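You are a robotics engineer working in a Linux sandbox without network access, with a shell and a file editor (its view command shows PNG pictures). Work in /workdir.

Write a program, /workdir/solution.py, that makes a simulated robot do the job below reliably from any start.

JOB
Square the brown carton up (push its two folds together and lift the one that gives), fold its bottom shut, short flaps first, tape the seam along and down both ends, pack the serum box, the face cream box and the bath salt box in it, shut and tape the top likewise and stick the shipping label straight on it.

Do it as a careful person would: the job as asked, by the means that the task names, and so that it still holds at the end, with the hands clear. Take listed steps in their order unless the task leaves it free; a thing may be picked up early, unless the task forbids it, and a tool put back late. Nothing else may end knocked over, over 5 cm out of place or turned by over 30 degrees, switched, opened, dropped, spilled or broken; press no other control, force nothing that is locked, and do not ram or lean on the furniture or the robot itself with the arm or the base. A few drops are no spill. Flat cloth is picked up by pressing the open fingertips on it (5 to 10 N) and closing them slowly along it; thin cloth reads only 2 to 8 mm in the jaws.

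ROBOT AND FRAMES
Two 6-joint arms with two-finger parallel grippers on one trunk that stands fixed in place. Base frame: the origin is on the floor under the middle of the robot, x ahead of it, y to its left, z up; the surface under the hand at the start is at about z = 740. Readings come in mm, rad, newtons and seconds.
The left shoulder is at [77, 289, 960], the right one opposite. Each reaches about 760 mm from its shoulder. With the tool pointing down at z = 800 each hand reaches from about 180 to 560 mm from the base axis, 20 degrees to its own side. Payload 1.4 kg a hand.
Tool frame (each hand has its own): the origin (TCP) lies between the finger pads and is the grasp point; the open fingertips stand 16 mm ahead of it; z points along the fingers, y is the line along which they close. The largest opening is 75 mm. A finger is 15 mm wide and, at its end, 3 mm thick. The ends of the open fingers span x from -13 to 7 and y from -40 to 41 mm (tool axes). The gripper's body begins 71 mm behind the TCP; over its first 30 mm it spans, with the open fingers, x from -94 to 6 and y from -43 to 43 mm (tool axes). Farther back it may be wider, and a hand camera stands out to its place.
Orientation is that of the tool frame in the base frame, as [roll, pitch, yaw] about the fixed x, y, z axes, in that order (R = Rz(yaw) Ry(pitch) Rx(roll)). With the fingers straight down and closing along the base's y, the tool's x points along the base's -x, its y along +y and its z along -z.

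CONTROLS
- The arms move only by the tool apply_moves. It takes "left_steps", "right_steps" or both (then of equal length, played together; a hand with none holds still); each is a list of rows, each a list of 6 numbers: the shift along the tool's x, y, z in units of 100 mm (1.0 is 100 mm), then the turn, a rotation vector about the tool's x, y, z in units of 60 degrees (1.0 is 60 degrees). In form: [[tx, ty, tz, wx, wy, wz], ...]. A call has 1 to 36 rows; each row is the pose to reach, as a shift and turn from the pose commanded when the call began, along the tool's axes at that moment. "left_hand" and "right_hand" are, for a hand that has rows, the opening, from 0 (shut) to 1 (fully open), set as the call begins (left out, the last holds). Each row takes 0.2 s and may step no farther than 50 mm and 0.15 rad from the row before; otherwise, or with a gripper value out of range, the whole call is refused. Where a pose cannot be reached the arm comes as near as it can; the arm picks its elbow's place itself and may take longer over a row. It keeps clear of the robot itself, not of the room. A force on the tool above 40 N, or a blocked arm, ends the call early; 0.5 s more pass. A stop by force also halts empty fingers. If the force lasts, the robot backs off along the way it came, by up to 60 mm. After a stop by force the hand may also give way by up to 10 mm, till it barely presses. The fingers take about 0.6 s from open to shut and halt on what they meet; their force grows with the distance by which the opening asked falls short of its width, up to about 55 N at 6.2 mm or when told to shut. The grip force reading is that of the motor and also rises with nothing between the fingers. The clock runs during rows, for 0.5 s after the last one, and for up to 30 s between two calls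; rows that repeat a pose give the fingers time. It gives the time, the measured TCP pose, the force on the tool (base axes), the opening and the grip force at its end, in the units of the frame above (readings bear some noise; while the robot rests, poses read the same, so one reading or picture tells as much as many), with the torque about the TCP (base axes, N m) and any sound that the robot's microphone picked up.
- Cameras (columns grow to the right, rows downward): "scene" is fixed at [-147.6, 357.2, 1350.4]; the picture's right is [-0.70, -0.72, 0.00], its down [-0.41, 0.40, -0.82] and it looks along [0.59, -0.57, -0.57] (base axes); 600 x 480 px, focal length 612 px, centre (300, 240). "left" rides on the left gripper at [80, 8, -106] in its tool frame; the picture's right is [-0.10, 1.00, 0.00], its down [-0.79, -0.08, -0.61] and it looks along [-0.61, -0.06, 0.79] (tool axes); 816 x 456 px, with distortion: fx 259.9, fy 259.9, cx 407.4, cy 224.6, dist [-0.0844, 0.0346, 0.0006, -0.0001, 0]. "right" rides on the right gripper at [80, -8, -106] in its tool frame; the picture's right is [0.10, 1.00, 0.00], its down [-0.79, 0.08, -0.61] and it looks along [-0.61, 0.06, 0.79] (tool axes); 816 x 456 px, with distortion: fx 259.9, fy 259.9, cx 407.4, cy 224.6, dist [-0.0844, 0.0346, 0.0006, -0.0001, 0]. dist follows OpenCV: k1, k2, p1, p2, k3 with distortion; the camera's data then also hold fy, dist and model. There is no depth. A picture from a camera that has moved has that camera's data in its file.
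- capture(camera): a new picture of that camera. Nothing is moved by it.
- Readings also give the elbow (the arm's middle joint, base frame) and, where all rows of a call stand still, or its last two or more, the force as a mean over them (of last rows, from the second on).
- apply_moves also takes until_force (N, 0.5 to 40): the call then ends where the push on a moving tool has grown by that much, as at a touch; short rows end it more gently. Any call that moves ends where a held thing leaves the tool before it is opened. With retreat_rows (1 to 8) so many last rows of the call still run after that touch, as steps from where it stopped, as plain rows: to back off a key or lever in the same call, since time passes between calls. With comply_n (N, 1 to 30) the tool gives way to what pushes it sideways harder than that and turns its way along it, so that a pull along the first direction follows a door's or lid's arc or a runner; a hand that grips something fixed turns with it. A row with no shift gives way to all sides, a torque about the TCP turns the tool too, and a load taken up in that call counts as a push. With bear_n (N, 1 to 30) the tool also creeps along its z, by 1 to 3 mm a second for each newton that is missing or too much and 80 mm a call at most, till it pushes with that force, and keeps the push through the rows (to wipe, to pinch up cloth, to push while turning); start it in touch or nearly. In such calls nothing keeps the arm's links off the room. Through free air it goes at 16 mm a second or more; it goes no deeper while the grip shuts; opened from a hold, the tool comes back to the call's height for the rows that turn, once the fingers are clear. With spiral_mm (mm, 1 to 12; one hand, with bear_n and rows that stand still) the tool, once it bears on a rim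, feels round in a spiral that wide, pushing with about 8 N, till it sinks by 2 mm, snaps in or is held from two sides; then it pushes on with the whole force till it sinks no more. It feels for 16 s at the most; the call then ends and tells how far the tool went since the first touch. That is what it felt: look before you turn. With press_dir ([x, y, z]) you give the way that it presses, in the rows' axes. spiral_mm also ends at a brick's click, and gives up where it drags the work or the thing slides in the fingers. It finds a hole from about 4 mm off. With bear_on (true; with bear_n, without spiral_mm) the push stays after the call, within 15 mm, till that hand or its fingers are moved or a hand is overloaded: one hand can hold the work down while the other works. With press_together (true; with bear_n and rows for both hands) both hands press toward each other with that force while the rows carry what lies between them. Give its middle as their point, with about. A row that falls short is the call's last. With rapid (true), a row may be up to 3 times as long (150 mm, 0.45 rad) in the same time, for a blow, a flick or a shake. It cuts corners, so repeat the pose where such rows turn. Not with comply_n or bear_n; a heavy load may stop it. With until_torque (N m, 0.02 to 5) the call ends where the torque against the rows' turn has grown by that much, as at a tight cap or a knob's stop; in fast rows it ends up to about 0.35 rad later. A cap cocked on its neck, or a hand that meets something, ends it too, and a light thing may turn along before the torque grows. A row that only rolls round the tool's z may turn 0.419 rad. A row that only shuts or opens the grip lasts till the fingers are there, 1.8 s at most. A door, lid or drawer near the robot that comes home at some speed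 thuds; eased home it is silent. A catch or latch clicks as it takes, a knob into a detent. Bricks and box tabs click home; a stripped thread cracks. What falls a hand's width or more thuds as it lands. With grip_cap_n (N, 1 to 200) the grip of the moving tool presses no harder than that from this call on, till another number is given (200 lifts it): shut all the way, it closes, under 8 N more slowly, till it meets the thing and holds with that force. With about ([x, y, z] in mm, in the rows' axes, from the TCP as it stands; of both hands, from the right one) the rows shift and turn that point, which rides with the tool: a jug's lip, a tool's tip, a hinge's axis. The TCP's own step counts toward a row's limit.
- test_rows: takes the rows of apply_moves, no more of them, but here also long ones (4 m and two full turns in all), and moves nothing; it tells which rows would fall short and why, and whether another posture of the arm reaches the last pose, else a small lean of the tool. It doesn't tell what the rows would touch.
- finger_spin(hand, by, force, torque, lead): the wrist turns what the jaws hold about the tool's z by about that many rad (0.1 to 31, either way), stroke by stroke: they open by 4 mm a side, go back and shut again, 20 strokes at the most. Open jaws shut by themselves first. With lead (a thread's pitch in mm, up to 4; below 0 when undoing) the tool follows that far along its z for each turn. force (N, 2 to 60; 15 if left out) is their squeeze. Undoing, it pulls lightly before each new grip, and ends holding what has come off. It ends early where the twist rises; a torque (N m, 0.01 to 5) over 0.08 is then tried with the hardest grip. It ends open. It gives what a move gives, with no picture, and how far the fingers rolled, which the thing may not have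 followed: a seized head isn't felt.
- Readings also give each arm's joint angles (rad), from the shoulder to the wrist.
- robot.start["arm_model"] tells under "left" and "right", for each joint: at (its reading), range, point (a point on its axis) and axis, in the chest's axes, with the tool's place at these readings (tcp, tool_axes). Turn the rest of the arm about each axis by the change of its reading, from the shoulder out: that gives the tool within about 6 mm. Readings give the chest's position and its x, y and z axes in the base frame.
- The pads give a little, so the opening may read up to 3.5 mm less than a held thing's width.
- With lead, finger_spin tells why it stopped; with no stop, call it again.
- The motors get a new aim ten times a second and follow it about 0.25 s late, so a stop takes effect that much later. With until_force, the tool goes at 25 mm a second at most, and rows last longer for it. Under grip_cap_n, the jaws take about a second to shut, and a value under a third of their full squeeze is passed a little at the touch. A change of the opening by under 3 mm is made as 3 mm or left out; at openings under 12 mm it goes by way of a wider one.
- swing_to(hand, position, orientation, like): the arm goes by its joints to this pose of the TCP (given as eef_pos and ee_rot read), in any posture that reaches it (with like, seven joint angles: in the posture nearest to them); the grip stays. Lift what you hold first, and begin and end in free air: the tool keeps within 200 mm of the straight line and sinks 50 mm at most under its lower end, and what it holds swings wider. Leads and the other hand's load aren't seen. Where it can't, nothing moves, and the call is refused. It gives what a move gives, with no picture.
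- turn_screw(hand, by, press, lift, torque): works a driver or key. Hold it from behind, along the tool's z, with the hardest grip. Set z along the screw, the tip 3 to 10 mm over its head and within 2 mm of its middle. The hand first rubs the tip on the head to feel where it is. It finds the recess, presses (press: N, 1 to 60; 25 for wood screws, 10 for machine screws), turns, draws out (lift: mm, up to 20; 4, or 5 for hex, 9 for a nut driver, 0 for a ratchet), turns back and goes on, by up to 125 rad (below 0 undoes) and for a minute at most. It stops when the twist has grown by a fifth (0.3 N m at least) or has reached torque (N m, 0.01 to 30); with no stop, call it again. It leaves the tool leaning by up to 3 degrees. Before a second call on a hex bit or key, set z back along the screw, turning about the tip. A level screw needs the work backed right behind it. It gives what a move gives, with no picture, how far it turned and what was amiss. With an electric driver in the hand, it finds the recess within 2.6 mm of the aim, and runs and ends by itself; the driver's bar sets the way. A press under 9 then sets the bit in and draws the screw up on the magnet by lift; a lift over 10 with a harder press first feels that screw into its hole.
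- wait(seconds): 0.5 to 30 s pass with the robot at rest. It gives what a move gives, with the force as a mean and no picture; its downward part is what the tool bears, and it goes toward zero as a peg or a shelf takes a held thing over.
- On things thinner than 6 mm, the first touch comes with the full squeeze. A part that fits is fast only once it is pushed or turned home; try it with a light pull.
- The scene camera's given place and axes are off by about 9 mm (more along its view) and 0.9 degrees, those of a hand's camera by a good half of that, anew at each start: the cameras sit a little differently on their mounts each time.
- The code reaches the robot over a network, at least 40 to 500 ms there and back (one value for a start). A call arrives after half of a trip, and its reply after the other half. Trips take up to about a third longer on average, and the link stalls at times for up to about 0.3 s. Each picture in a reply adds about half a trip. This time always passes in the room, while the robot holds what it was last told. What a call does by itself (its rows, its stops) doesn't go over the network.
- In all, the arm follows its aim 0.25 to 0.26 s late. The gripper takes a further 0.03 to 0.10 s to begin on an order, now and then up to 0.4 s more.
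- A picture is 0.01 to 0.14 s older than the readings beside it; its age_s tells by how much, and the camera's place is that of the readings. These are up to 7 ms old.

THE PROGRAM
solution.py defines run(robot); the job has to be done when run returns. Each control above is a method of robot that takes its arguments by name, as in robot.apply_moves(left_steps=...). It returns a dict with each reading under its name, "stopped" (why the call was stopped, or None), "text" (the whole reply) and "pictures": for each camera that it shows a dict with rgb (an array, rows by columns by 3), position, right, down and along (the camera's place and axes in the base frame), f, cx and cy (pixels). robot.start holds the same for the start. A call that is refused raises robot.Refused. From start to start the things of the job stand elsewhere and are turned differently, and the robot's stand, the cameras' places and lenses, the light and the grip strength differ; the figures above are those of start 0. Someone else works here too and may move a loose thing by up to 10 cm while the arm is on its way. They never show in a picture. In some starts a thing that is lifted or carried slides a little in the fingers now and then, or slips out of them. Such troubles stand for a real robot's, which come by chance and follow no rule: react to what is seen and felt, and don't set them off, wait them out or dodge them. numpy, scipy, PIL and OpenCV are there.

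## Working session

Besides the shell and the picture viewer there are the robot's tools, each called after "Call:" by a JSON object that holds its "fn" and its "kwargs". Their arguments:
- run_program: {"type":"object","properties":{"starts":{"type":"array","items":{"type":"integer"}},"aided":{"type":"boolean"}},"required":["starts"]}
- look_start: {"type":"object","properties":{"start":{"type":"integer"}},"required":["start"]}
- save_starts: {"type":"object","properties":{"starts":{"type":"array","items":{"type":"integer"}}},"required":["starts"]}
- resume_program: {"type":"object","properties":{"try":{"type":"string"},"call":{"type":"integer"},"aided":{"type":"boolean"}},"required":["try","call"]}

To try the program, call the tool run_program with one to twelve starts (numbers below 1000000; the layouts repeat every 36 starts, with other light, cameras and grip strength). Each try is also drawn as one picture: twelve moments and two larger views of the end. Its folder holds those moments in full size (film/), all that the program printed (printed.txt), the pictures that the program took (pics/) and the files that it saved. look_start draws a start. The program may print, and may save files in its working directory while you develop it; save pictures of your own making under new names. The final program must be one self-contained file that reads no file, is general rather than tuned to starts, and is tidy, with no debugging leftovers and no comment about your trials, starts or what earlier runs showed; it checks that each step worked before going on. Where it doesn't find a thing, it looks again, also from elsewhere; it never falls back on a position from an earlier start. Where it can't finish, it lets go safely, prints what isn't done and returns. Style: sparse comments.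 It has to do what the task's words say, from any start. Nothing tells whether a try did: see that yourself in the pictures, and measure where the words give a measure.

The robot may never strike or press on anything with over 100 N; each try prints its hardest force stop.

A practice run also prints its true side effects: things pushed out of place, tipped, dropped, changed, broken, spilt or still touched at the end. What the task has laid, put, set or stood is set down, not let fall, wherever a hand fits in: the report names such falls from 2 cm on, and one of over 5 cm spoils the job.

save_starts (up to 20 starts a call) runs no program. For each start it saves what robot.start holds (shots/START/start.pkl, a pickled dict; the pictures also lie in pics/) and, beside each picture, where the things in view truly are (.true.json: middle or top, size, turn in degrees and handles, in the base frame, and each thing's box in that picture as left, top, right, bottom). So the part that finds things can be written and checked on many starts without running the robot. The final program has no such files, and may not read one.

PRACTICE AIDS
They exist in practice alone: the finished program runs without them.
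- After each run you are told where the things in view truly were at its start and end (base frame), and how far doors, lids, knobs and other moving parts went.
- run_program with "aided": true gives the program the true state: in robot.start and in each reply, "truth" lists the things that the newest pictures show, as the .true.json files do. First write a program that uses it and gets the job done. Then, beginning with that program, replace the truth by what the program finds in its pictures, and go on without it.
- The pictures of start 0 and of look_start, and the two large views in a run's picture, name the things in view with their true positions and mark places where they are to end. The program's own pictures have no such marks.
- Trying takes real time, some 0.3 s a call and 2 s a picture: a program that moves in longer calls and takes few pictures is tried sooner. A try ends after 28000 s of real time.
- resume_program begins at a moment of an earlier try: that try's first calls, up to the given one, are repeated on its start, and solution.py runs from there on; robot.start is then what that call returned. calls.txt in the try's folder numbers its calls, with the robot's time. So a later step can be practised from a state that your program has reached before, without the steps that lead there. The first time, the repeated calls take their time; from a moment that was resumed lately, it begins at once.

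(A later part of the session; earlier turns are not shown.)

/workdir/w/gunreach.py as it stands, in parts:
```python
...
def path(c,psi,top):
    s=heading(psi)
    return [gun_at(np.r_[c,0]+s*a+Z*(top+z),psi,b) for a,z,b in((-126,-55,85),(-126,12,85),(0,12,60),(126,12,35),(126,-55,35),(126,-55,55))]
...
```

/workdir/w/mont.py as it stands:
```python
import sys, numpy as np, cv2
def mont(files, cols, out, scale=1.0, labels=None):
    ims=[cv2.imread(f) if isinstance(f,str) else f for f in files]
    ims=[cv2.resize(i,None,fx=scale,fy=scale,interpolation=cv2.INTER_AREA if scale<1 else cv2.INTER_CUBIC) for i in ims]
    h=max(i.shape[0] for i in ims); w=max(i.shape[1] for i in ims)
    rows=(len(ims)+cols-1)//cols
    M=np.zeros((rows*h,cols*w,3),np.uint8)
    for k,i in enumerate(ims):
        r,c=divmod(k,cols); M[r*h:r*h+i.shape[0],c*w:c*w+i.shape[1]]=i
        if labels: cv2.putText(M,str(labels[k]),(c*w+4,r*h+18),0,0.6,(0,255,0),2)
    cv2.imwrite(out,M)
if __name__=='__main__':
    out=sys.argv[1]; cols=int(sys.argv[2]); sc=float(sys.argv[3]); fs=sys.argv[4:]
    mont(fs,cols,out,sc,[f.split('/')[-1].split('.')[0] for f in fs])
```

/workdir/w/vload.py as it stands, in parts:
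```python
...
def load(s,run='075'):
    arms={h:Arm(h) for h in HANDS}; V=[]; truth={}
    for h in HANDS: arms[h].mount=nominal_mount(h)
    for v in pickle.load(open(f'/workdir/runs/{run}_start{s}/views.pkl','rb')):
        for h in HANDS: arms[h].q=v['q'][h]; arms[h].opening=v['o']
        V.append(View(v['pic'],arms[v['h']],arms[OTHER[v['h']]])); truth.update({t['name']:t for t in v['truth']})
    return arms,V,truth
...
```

```bash
cd /workdir; cat > w/t_verify.py <<'E'
import sys,glob,json,os,numpy as np,cv2
sys.path.insert(0,'/workdir/w')
from mont import mont
def pairs(d):
    n=sorted(int(os.path.basename(f)[:3]) for f in glob.glob(d+'/pics/*_left.png'))
    P=[(k,f'{d}/pics/{k:03d}_left',f'{d}/pics/{k+1:03d}_right') for k in n if os.path.exists(f'{d}/pics/{k+1:03d}_right.png') and k>40]
    return [(k,l,r,json.load(open(l+'.json')),json.load(open(r+'.json'))) for k,l,r in P]
def crop(f,j,at,half=150,out=(280,230)):
    d=np.array(at)-j['position']; z=d@j['along']; x,y=d@j['right']/z,d@j['down']/z; r2=x*x+y*y; k=1-0.0844*r2+0.0346*r2*r2
    u,v=407+260*x*k,225+260*y*k; s=260*half/z*k
    M=np.array([[out[0]/2/s,0,out[0]/2-u*out[0]/2/s],[0,out[0]/2/s,out[1]/2-v*out[0]/2/s]])
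    return cv2.convertScaleAbs(cv2.warpAffine(cv2.imread(f+'.png'),M,out,flags=cv2.INTER_CUBIC),alpha=1.2)
ims=[];lab=[]
for d in [f'/workdir/runs/{sys.argv[1]}_start{s}' for s in sys.argv[3:]]:
    P=pairs(d); s=d.split('start')[-1]
    checks=[p for p in P if p[4]['position'][0]>400 and p[4]['position'][1]<-330 and p[4]['position'][2]>1075 and p[3]['position'][2]>1060]
    last=checks[-1]; bottom=[p for p in checks if p[0]<last[0]-110][-1]
    conf=[i for i,p in enumerate(P) if bottom[0]+60<p[0]<last[0] and p[3]['position'][2]<1010 and p[3]['position'][0]<290 and p[4]['position'][1]<-360 and p[4]['position'][2]>975][0]
    packed=P[conf-1]; label=P[-1]
    for p,side,at,h in ((bottom,0,[455,-222,880],175),(bottom,1,[455,-222,880],175),(packed,1,[480,-235,800],130),(last,0,[478,-238,815],175),(last,1,[478,-238,815],175),(label,1,[485,-225,840],150)):
        ims.append(crop(p[1+side],p[3+side],at,h)); lab.append(f'{s}@{p[0]+side}')
mont(ims,6,sys.argv[2],1.0,lab)
E
python w/t_verify.py 114 w/a.png 156 157 158 159 160 161; python w/t_verify.py 114 w/b.png 162 163 164 165 166 167
```

```text
Traceback (most recent call last):
  File "/workdir/w/t_verify.py", line 17, in <module>
    last=checks[-1]; bottom=[p for p in checks if p[0]<last[0]-110][-1]
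                            ~~~~~~~~~~~~~~~~~~~~~~~~~~~~~~~~~~~~~~~^^^^
IndexError: list index out of range
Traceback (most recent call last):
  File "/workdir/w/t_verify.py", line 17, in <module>
    last=checks[-1]; bottom=[p for p in checks if p[0]<last[0]-110][-1]
                            ~~~~~~~~~~~~~~~~~~~~~~~~~~~~~~~~~~~~~~~^^^^
IndexError: list index out of range
```

View /workdir/w/a.png

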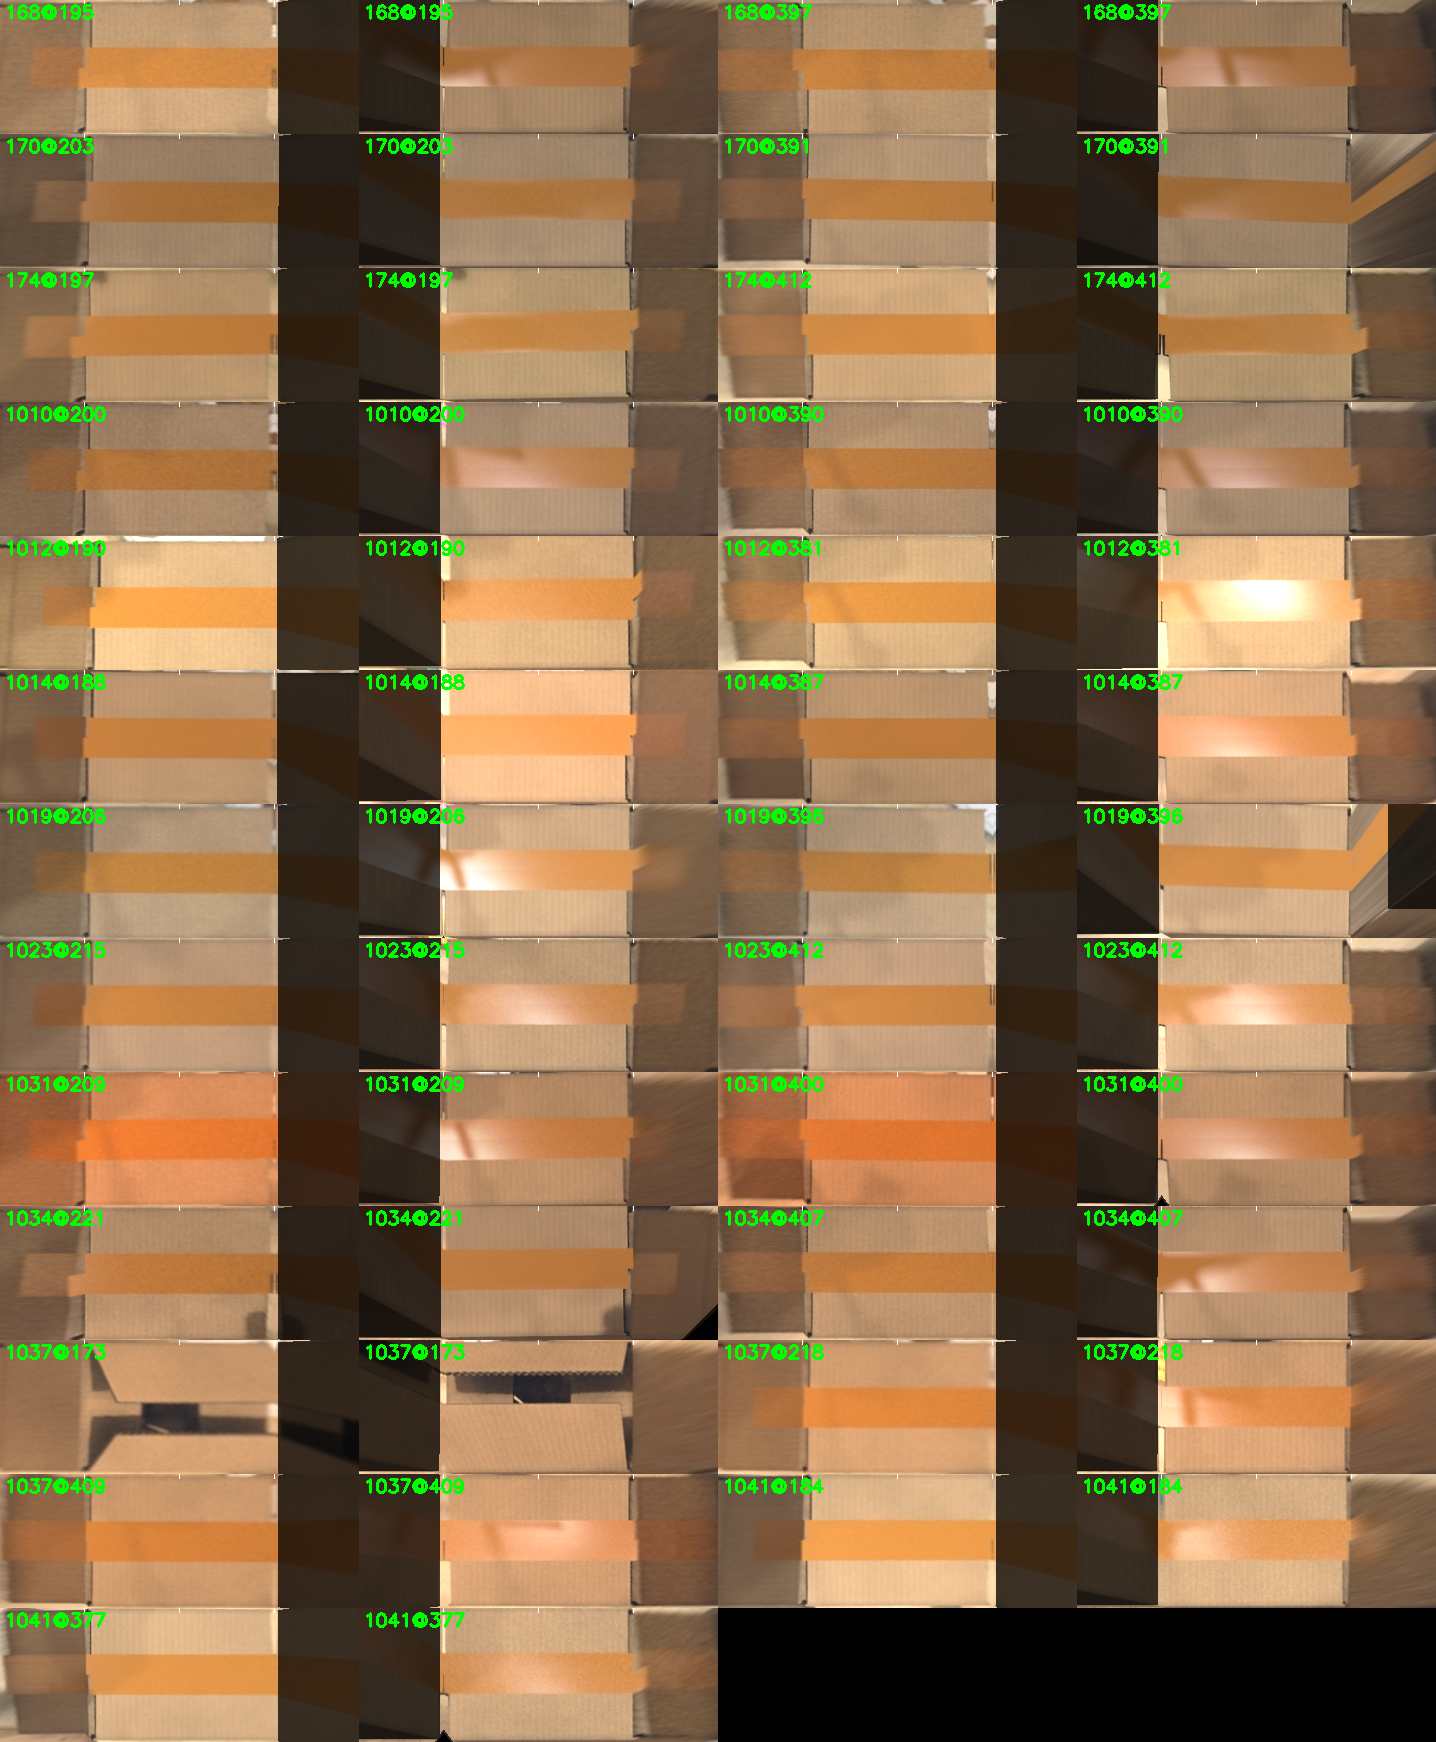

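View /workdir/w/b.png

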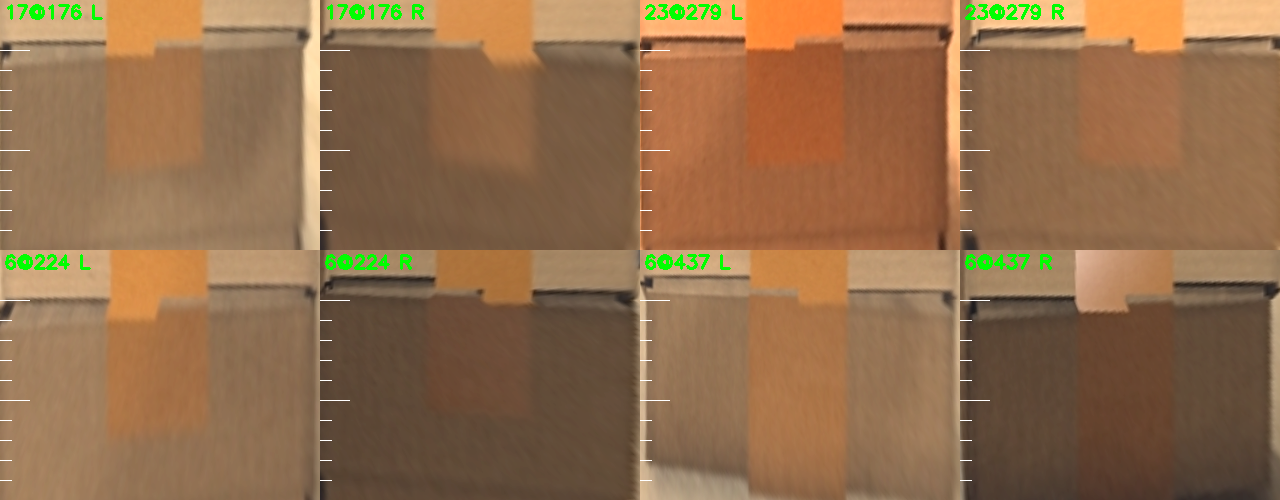

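```bash
cd /workdir; rm -f w/a.png w/b.png; python - <<'E'
s=open('w/t_verify.py').read()
a=s.index("    checks=[p for p"); b=s.index("    conf=")
s=s[:a]+'''    names=sorted(os.path.basename(f)[:-4] for f in glob.glob(d+'/pics/*.png'))
    lone=lambda i: ''.join(n[4].upper() for n in names if P[i-1][0]+1<int(n[:3])<P[i][0])
    checks=[P[i] for i in range(1,len(P)) if 'RLL' in lone(i)]; print(s,[c[0] for c in checks])
    last=checks[-1]; bottom=[p for p in checks if p[0]<last[0]-110][-1]
'''+s[b:]
open('w/t_verify.py','w').write(s)
E
python w/t_verify.py 114 w/v1.png 156 157 158 159 160 161; python w/t_verify.py 114 w/v2.png 162 163 164 165 166 167; ls -la w/v1.png w/v2.png
```

```text
156 [198, 240, 447]
157 [220, 410]
158 [200, 405]
159 [233, 440]
160 [219, 422]
161 [197, 416]
162 [207, 426]
163 [202, 393]
164 [240, 451]
165 [242, 440, 480]
166 [216, 436]
167 [240, 430]
-rw-r--r-- 1 agent agent 3443213 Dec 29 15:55 w/v1.png
-rw-r--r-- 1 agent agent 3226091 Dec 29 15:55 w/v2.png
```

View /workdir/w/v1.png

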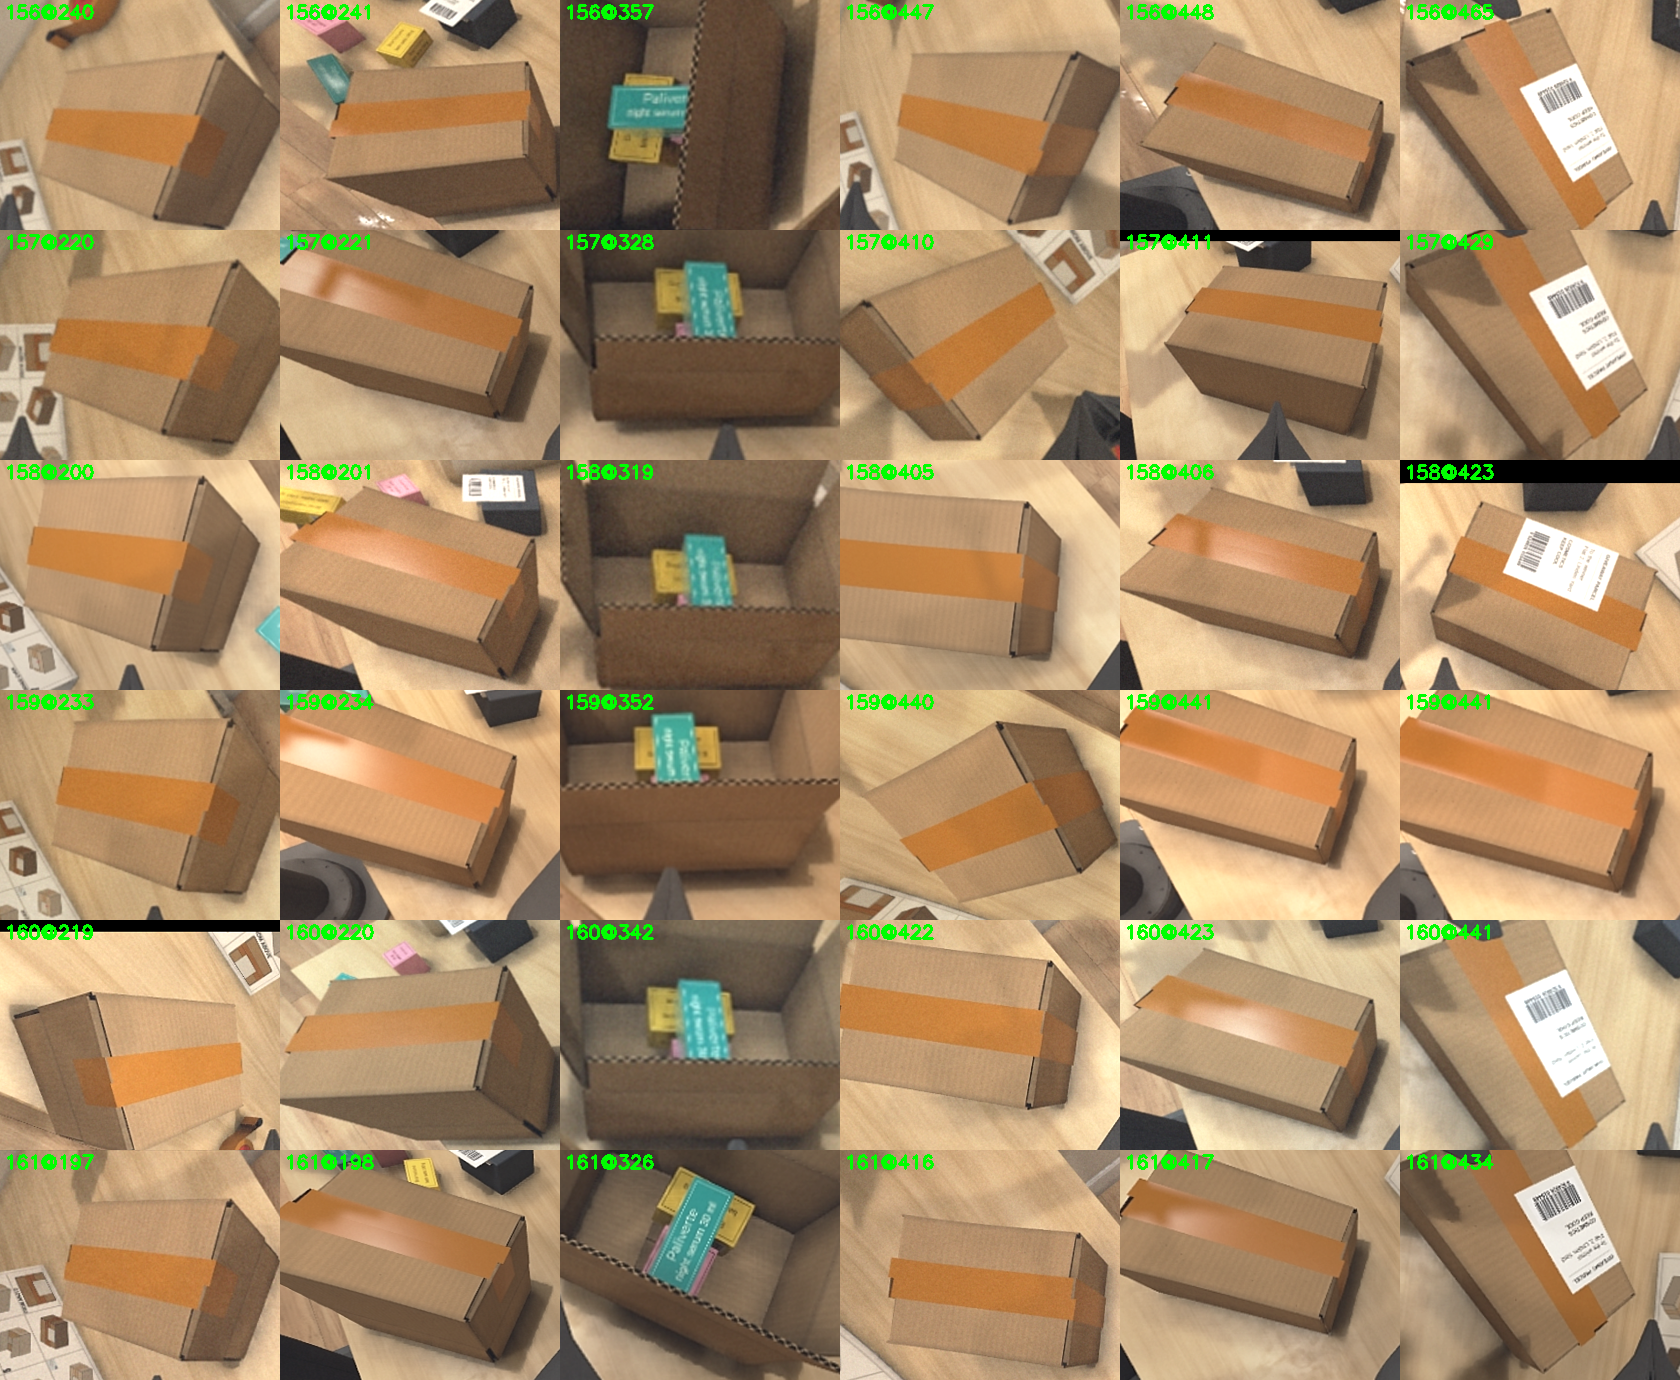

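View /workdir/w/v2.png

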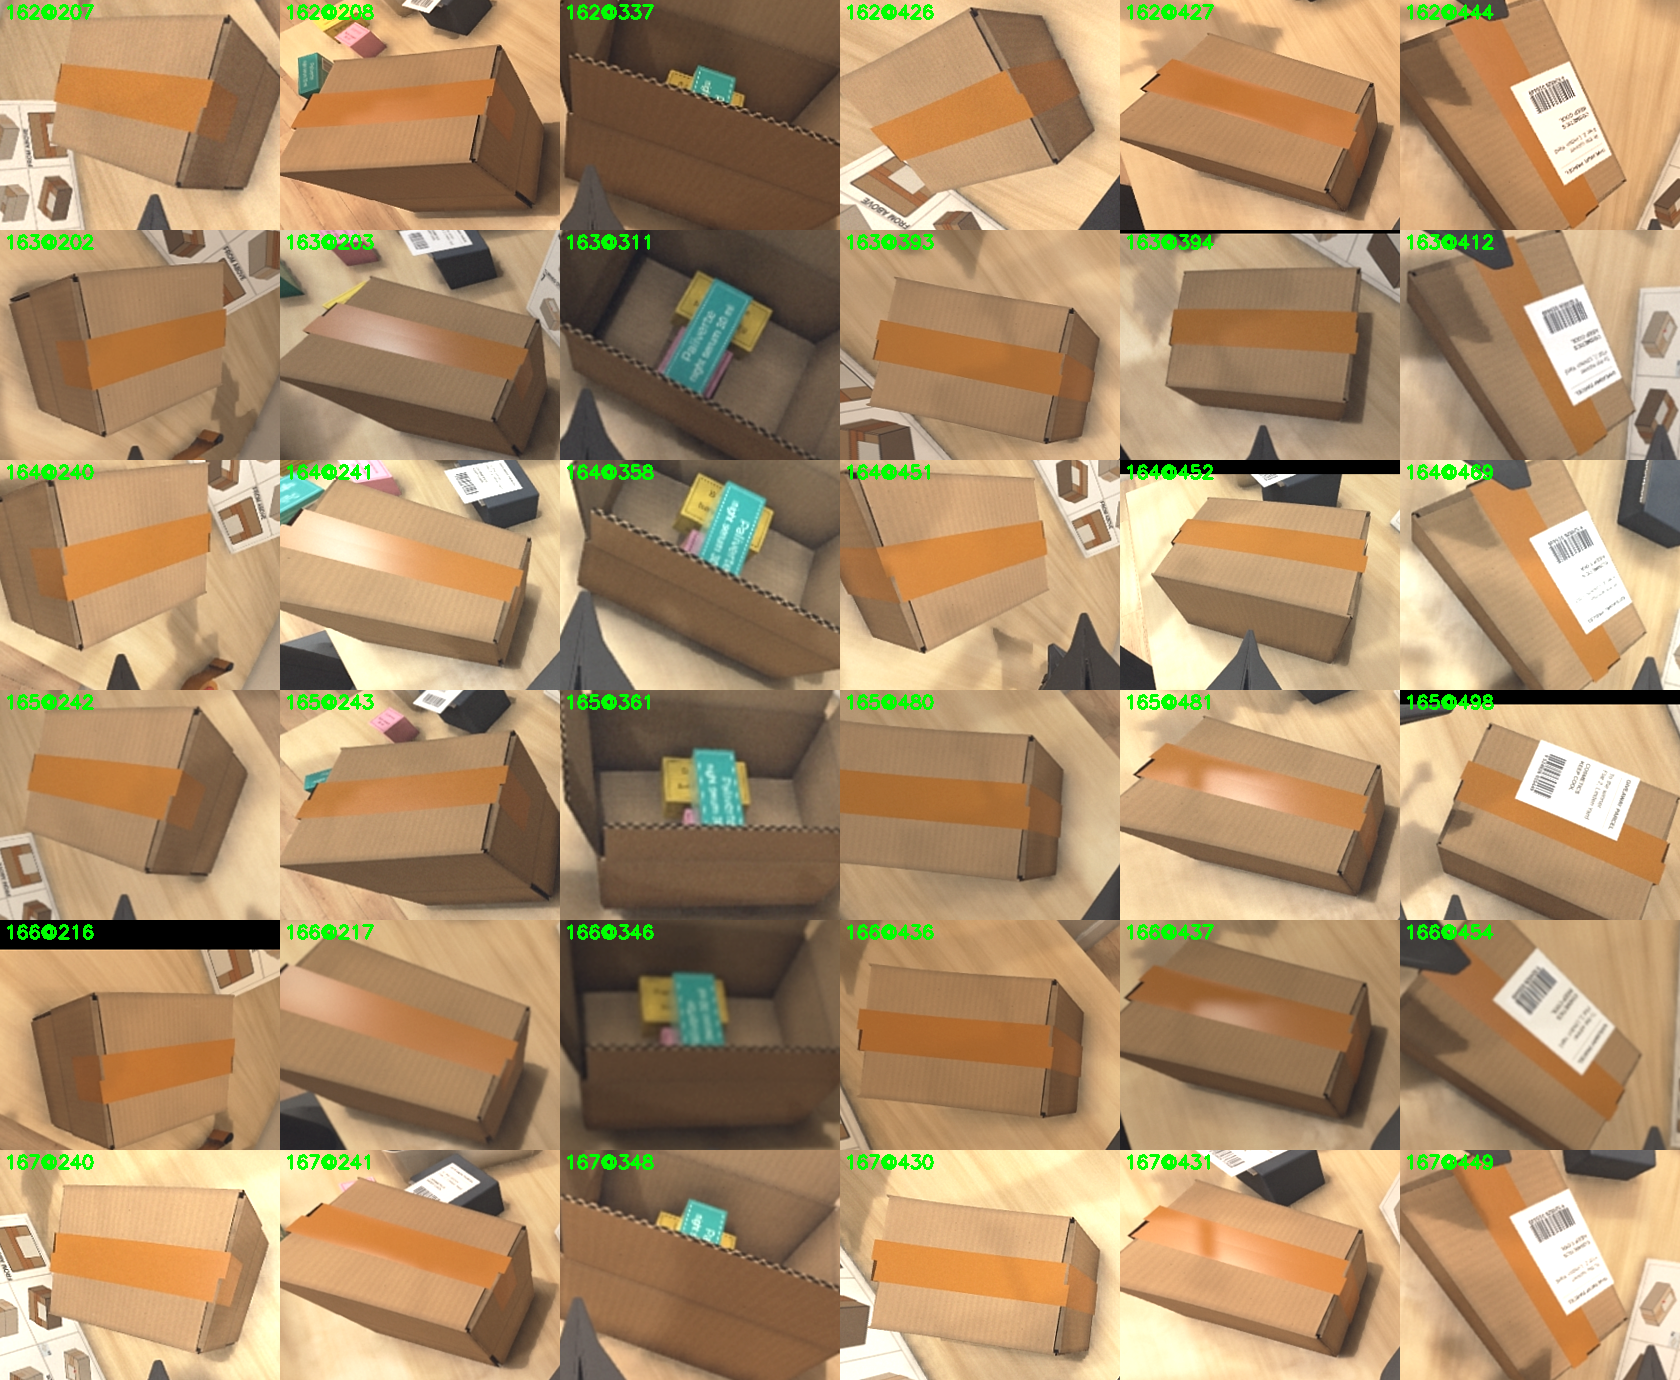

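```bash
cd /workdir; cmp solution.py final.py && echo same; wc -l solution.py; python -c "import ast;ast.parse(open('solution.py').read())"; grep -n "truth\|open(\|pickle\|imwrite\|\.save(" solution.py | head -20; grep -c "#" solution.py
```

```text
same
2566 solution.py
28
```

Call:
{"fn": "run_program", "kwargs": {"starts": [180,181,182,183,184,185,186,187,188,189,190,191], "aided": false}}

```text
start 180: the program ran to its end; ended at 881 s after 411 calls; force stops 0; side effects: none; picture: runs/115_start180/film.png
truly, at the start (base frame, mm): brown carton middle [471.0, -199.0, 742.0], turned -131.0 degrees; serum box middle [303.0, 140.0, 759.0], turned 93.0 degrees; brown carton inside top [438.0, -170.0, 818.0], turned -131.0 degrees; face cream box middle [441.0, 138.0, 760.0], turned -84.0 degrees; bath salt box middle [458.0, 38.0, 756.0], turned -47.0 degrees; shipping label middle [581.0, 53.0, 815.0], turned -98.0 degrees; brown carton back bottom flap middle [306.0, -254.0, 751.0], turned to 0.0 degrees (shut 90.0, open 0.0); brown carton right bottom flap middle [286.0, -283.0, 744.0], turned to -0.0 degrees (shut 90.0, open 0.0); brown carton front bottom flap middle [404.0, -141.0, 742.0], turned to 0.0 degrees (shut 90.0, open 0.0); brown carton back wall middle [373.0, -313.0, 751.0], turned to 178.0 degrees (shut 90.0, open 0.0); brown carton left bottom flap middle [430.0, -117.0, 748.0], turned to 0.0 degrees (shut 90.0, open 0.0); brown carton right wall middle [350.0, -339.0, 744.0], turned to 2.0 degrees (shut 90.0, open 0.0); brown carton left wall middle [494.0, -173.0, 748.0], turned to 2.0 degrees (shut 90.0, open 0.0); brown carton back top flap middle [440.0, -371.0, 751.0], turned to 0.0 degrees (shut 90.0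, open 0.0); brown carton right top flap middle [414.0, -395.0, 744.0], turned to -0.0 degrees (shut 90.0, open 0.0); brown carton front top flap middle [538.0, -258.0, 742.0], turned to 0.0 degrees (shut 90.0, open 0.0)
truly, at the end (base frame, mm): brown carton middle [549.0, -142.0, 792.0], turned -45.0 degrees; shipping label middle [525.0, -172.0, 845.0], turned -136.0 degrees; brown carton back top flap middle [472.0, -229.0, 843.0], turned to 90.4 degrees (shut 90.0, open 0.0); brown carton back wall middle [446.0, -256.0, 792.0], turned to 92.6 degrees (shut 90.0, open 0.0); brown carton right top flap middle [549.0, -252.0, 835.0], turned to 95.6 degrees (shut 90.0, open 0.0); brown carton left top flap middle [446.0, -146.0, 836.0], turned to 95.2 degrees (shut 90.0, open 0.0); brown carton front top flap middle [522.0, -169.0, 843.0], turned to 90.4 degrees (shut 90.0, open 0.0); brown carton left wall middle [418.0, -120.0, 792.0], turned to 87.4 degrees (shut 90.0, open 0.0); brown carton right wall middle [577.0, -278.0, 792.0], turned to 87.4 degrees (shut 90.0, open 0.0); red tape gun middle [435.0, -662.0, 769.0], turned -19.0 degrees; face oil bottle middle [650.0, 505.0, 777.0], turned -90.0 degrees; pink pyjama shorts middle [671.0, 284.0, 781.0], its own corners (two of the hem, then the upper outer ends) [[627.0, 299.0, 745.0], [635.0, 188.0, 746.0], [748.0, 184.0, 745.0], [770.0, 313.0, 747.0]], the middle of its top edge [699.0, 218.0, 745.0], 17% lying open; washing basket middle [675.0, 264.0, 780.0], turned -90.0 degrees
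truly, parts that move: brown carton back bottom flap turns from 90 (shut) to 0 (open) degrees: 0 at the start, -31.2 to 90.5 on the way, 90 at the end; brown carton right bottom flap turns from 90 (shut) to 0 (open) degrees: -0 at the start, -0 to 162.1 on the way, 89.7 at the end; brown carton front bottom flap turns from 90 (shut) to 0 (open) degrees: 0 at the start, -13 to 90.4 on the way, 90 at the end; brown carton back wall turns from 90 (shut) to 0 (open) degrees: 178 at the start, 45 to 178 on the way, 92.6 at the end; brown carton left bottom flap turns from 90 (shut) to 0 (open) degrees: 0 at the start, 0 to 162.4 on the way, 89.7 at the end; brown carton right wall turns from 90 (shut) to 0 (open) degrees: 2 at the start, 2 to 135 on the way, 87.4 at the end; brown carton left wall turns from 90 (shut) to 0 (open) degrees: 2 at the start, 2 to 135 on the way, 87.4 at the end; brown carton back top flap turns from 90 (shut) to 0 (open) degrees: 0 at the start, -11.8 to 90.5 on the way, 90.4 at the end
done

start 181: the program ran to its end; ended at 980 s after 426 calls; force stops 0; side effects: none; picture: runs/115_start181/film.png
truly, at the start (base frame, mm): brown carton middle [495.0, -163.0, 742.0], turned -113.0 degrees; serum box middle [397.0, 130.0, 759.0], turned 49.0 degrees; brown carton inside top [454.0, -146.0, 818.0], turned -113.0 degrees; face cream box middle [464.0, 243.0, 760.0], turned -100.0 degrees; bath salt box middle [500.0, 99.0, 756.0], turned 76.0 degrees; shipping label middle [662.0, 141.0, 815.0], turned -75.0 degrees; brown carton front bottom flap middle [413.0, -129.0, 742.0], turned to 0.0 degrees (shut 90.0, open 0.0); brown carton left bottom flap middle [430.0, -98.0, 748.0], turned to 0.0 degrees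 (shut 90.0, open 0.0); brown carton back bottom flap middle [356.0, -267.0, 751.0], turned to 0.0 degrees (shut 90.0, open 0.0); brown carton right bottom flap middle [346.0, -301.0, 744.0], turned to -0.0 degrees (shut 90.0, open 0.0); brown carton left wall middle [509.0, -131.0, 748.0], turned to 2.0 degrees (shut 90.0, open 0.0); brown carton back wall middle [438.0, -301.0, 751.0], turned to 178.0 degrees (shut 90.0, open 0.0); brown carton right wall middle [424.0, -334.0, 744.0], turned to 2.0 degrees (shut 90.0, open 0.0); brown carton left top flap middle [587.0, -163.0, 748.0], turned to 0.0 degrees (shut 90.0, open 0.0); brown carton front top flap middle [577.0, -197.0, 742.0], turned to 0.0 degrees (shut 90.0, open 0.0); brown carton back top flap middle [520.0, -335.0, 751.0], turned to 0.0 degrees (shut 90.0, open 0.0)
truly, at the end (base frame, mm): brown carton middle [549.0, -149.0, 792.0], turned -45.0 degrees; shipping label middle [526.0, -179.0, 845.0], turned -136.0 degrees; brown carton back top flap middle [471.0, -234.0, 843.0], turned to 90.2 degrees (shut 90.0, open 0.0); brown carton back wall middle [444.0, -261.0, 792.0], turned to 92.0 degrees (shut 90.0, open 0.0); brown carton left top flap middle [445.0, -152.0, 839.0], turned to 90.9 degrees (shut 90.0, open 0.0); brown carton right top flap middle [548.0, -258.0, 839.0], turned to 90.0 degrees (shut 90.0, open 0.0); brown carton front top flap middle [522.0, -176.0, 843.0], turned to 90.3 degrees (shut 90.0, open 0.0); red tape gun middle [485.0, -530.0, 769.0], turned 18.0 degrees; brown carton left wall middle [418.0, -126.0, 792.0], turned to 88.0 degrees (shut 90.0, open 0.0); brown carton right wall middle [575.0, -284.0, 792.0], turned to 88.0 degrees (shut 90.0, open 0.0)
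truly, parts that move: brown carton front bottom flap turns from 90 (shut) to 0 (open) degrees: 0 at the start, -12.6 to 90.5 on the way, 90 at the end; brown carton left bottom flap turns from 90 (shut) to 0 (open) degrees: 0 at the start, 0 to 160 on the way, 89.7 at the end; brown carton back bottom flap turns from 90 (shut) to 0 (open) degrees: 0 at the start, -15.6 to 90.5 on the way, 90 at the end; brown carton right bottom flap turns from 90 (shut) to 0 (open) degrees: -0 at the start, -0 to 158.5 on the way, 89.7 at the end; brown carton left wall turns from 90 (shut) to 0 (open) degrees: 2 at the start, 2 to 135 on the way, 88 at the end; brown carton back wall turns from 90 (shut) to 0 (open) degrees: 178 at the start, 45 to 178 on the way, 92 at the end; brown carton right wall turns from 90 (shut) to 0 (open) degrees: 2 at the start, 2 to 135 on the way, 88 at the end; brown carton left top flap turns from 90 (shut) to 0 (open) degrees: 0 at the start, -14 to 164.8 on the way, 90.9 at the end
done

start 182: the program ran to its end; ended at 950 s after 398 calls; force stops 0; side effects: none; picture: runs/115_start182/film.png
truly, at the start (base frame, mm): brown carton middle [474.0, -281.0, 742.0], turned -90.0 degrees; serum box middle [347.0, 15.0, 759.0], turned -178.0 degrees; brown carton inside top [429.0, -282.0, 818.0], turned -90.0 degrees; face cream box middle [414.0, 85.0, 760.0], turned -91.0 degrees; bath salt box middle [430.0, -63.0, 756.0], turned -22.0 degrees; shipping label middle [582.0, -28.0, 815.0], turned -109.0 degrees; brown carton left bottom flap middle [389.0, -247.0, 748.0], turned to 0.0 degrees (shut 90.0, open 0.0); brown carton front bottom flap middle [385.0, -282.0, 742.0], turned to 0.0 degrees (shut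 90.0, open 0.0); brown carton left wall middle [474.0, -246.0, 748.0], turned to 2.0 degrees (shut 90.0, open 0.0); brown carton back bottom flap middle [386.0, -432.0, 751.0], turned to 0.0 degrees (shut 90.0, open 0.0); brown carton back wall middle [475.0, -431.0, 751.0], turned to 178.0 degrees (shut 90.0, open 0.0); brown carton left top flap middle [559.0, -246.0, 748.0], turned to 0.0 degrees (shut 90.0, open 0.0); brown carton front top flap middle [563.0, -281.0, 742.0], turned to 0.0 degrees (shut 90.0, open 0.0); brown carton back top flap middle [563.0, -431.0, 751.0], turned to 0.0 degrees (shut 90.0, open 0.0); face oil bottle middle [650.0, 455.0, 777.0], turned -90.0 degrees; wrapped face soap middle [645.0, 540.0, 759.0], turned -90.0 degrees
truly, at the end (base frame, mm): brown carton middle [550.0, -178.0, 792.0], turned -45.0 degrees; shipping label middle [524.0, -209.0, 845.0], turned -137.0 degrees; brown carton back top flap middle [472.0, -264.0, 843.0], turned to 90.2 degrees (shut 90.0, open 0.0); brown carton back wall middle [445.0, -290.0, 792.0], turned to 92.6 degrees (shut 90.0, open 0.0); brown carton left top flap middle [447.0, -181.0, 839.0], turned to 90.0 degrees (shut 90.0, open 0.0); brown carton right top flap middle [548.0, -288.0, 839.0], turned to 90.0 degrees (shut 90.0, open 0.0); brown carton front top flap middle [523.0, -205.0, 843.0], turned to 90.3 degrees (shut 90.0, open 0.0); brown carton left wall middle [419.0, -155.0, 792.0], turned to 87.4 degrees (shut 90.0, open 0.0); brown carton right wall middle [576.0, -314.0, 792.0], turned to 87.4 degrees (shut 90.0, open 0.0); red tape gun middle [440.0, -615.0, 769.0], turned 13.0 degrees; face oil bottle middle [650.0, 455.0, 777.0], turned -90.0 degrees; wrapped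 face soap middle [645.0, 540.0, 759.0], turned -90.0 degrees; pink pyjama shorts middle [671.0, 234.0, 781.0], its own corners (two of the hem, then the upper outer ends) [[627.0, 249.0, 745.0], [635.0, 138.0, 746.0], [748.0, 134.0, 745.0], [770.0, 263.0, 747.0]], the middle of its top edge [699.0, 168.0, 745.0], 17% lying open
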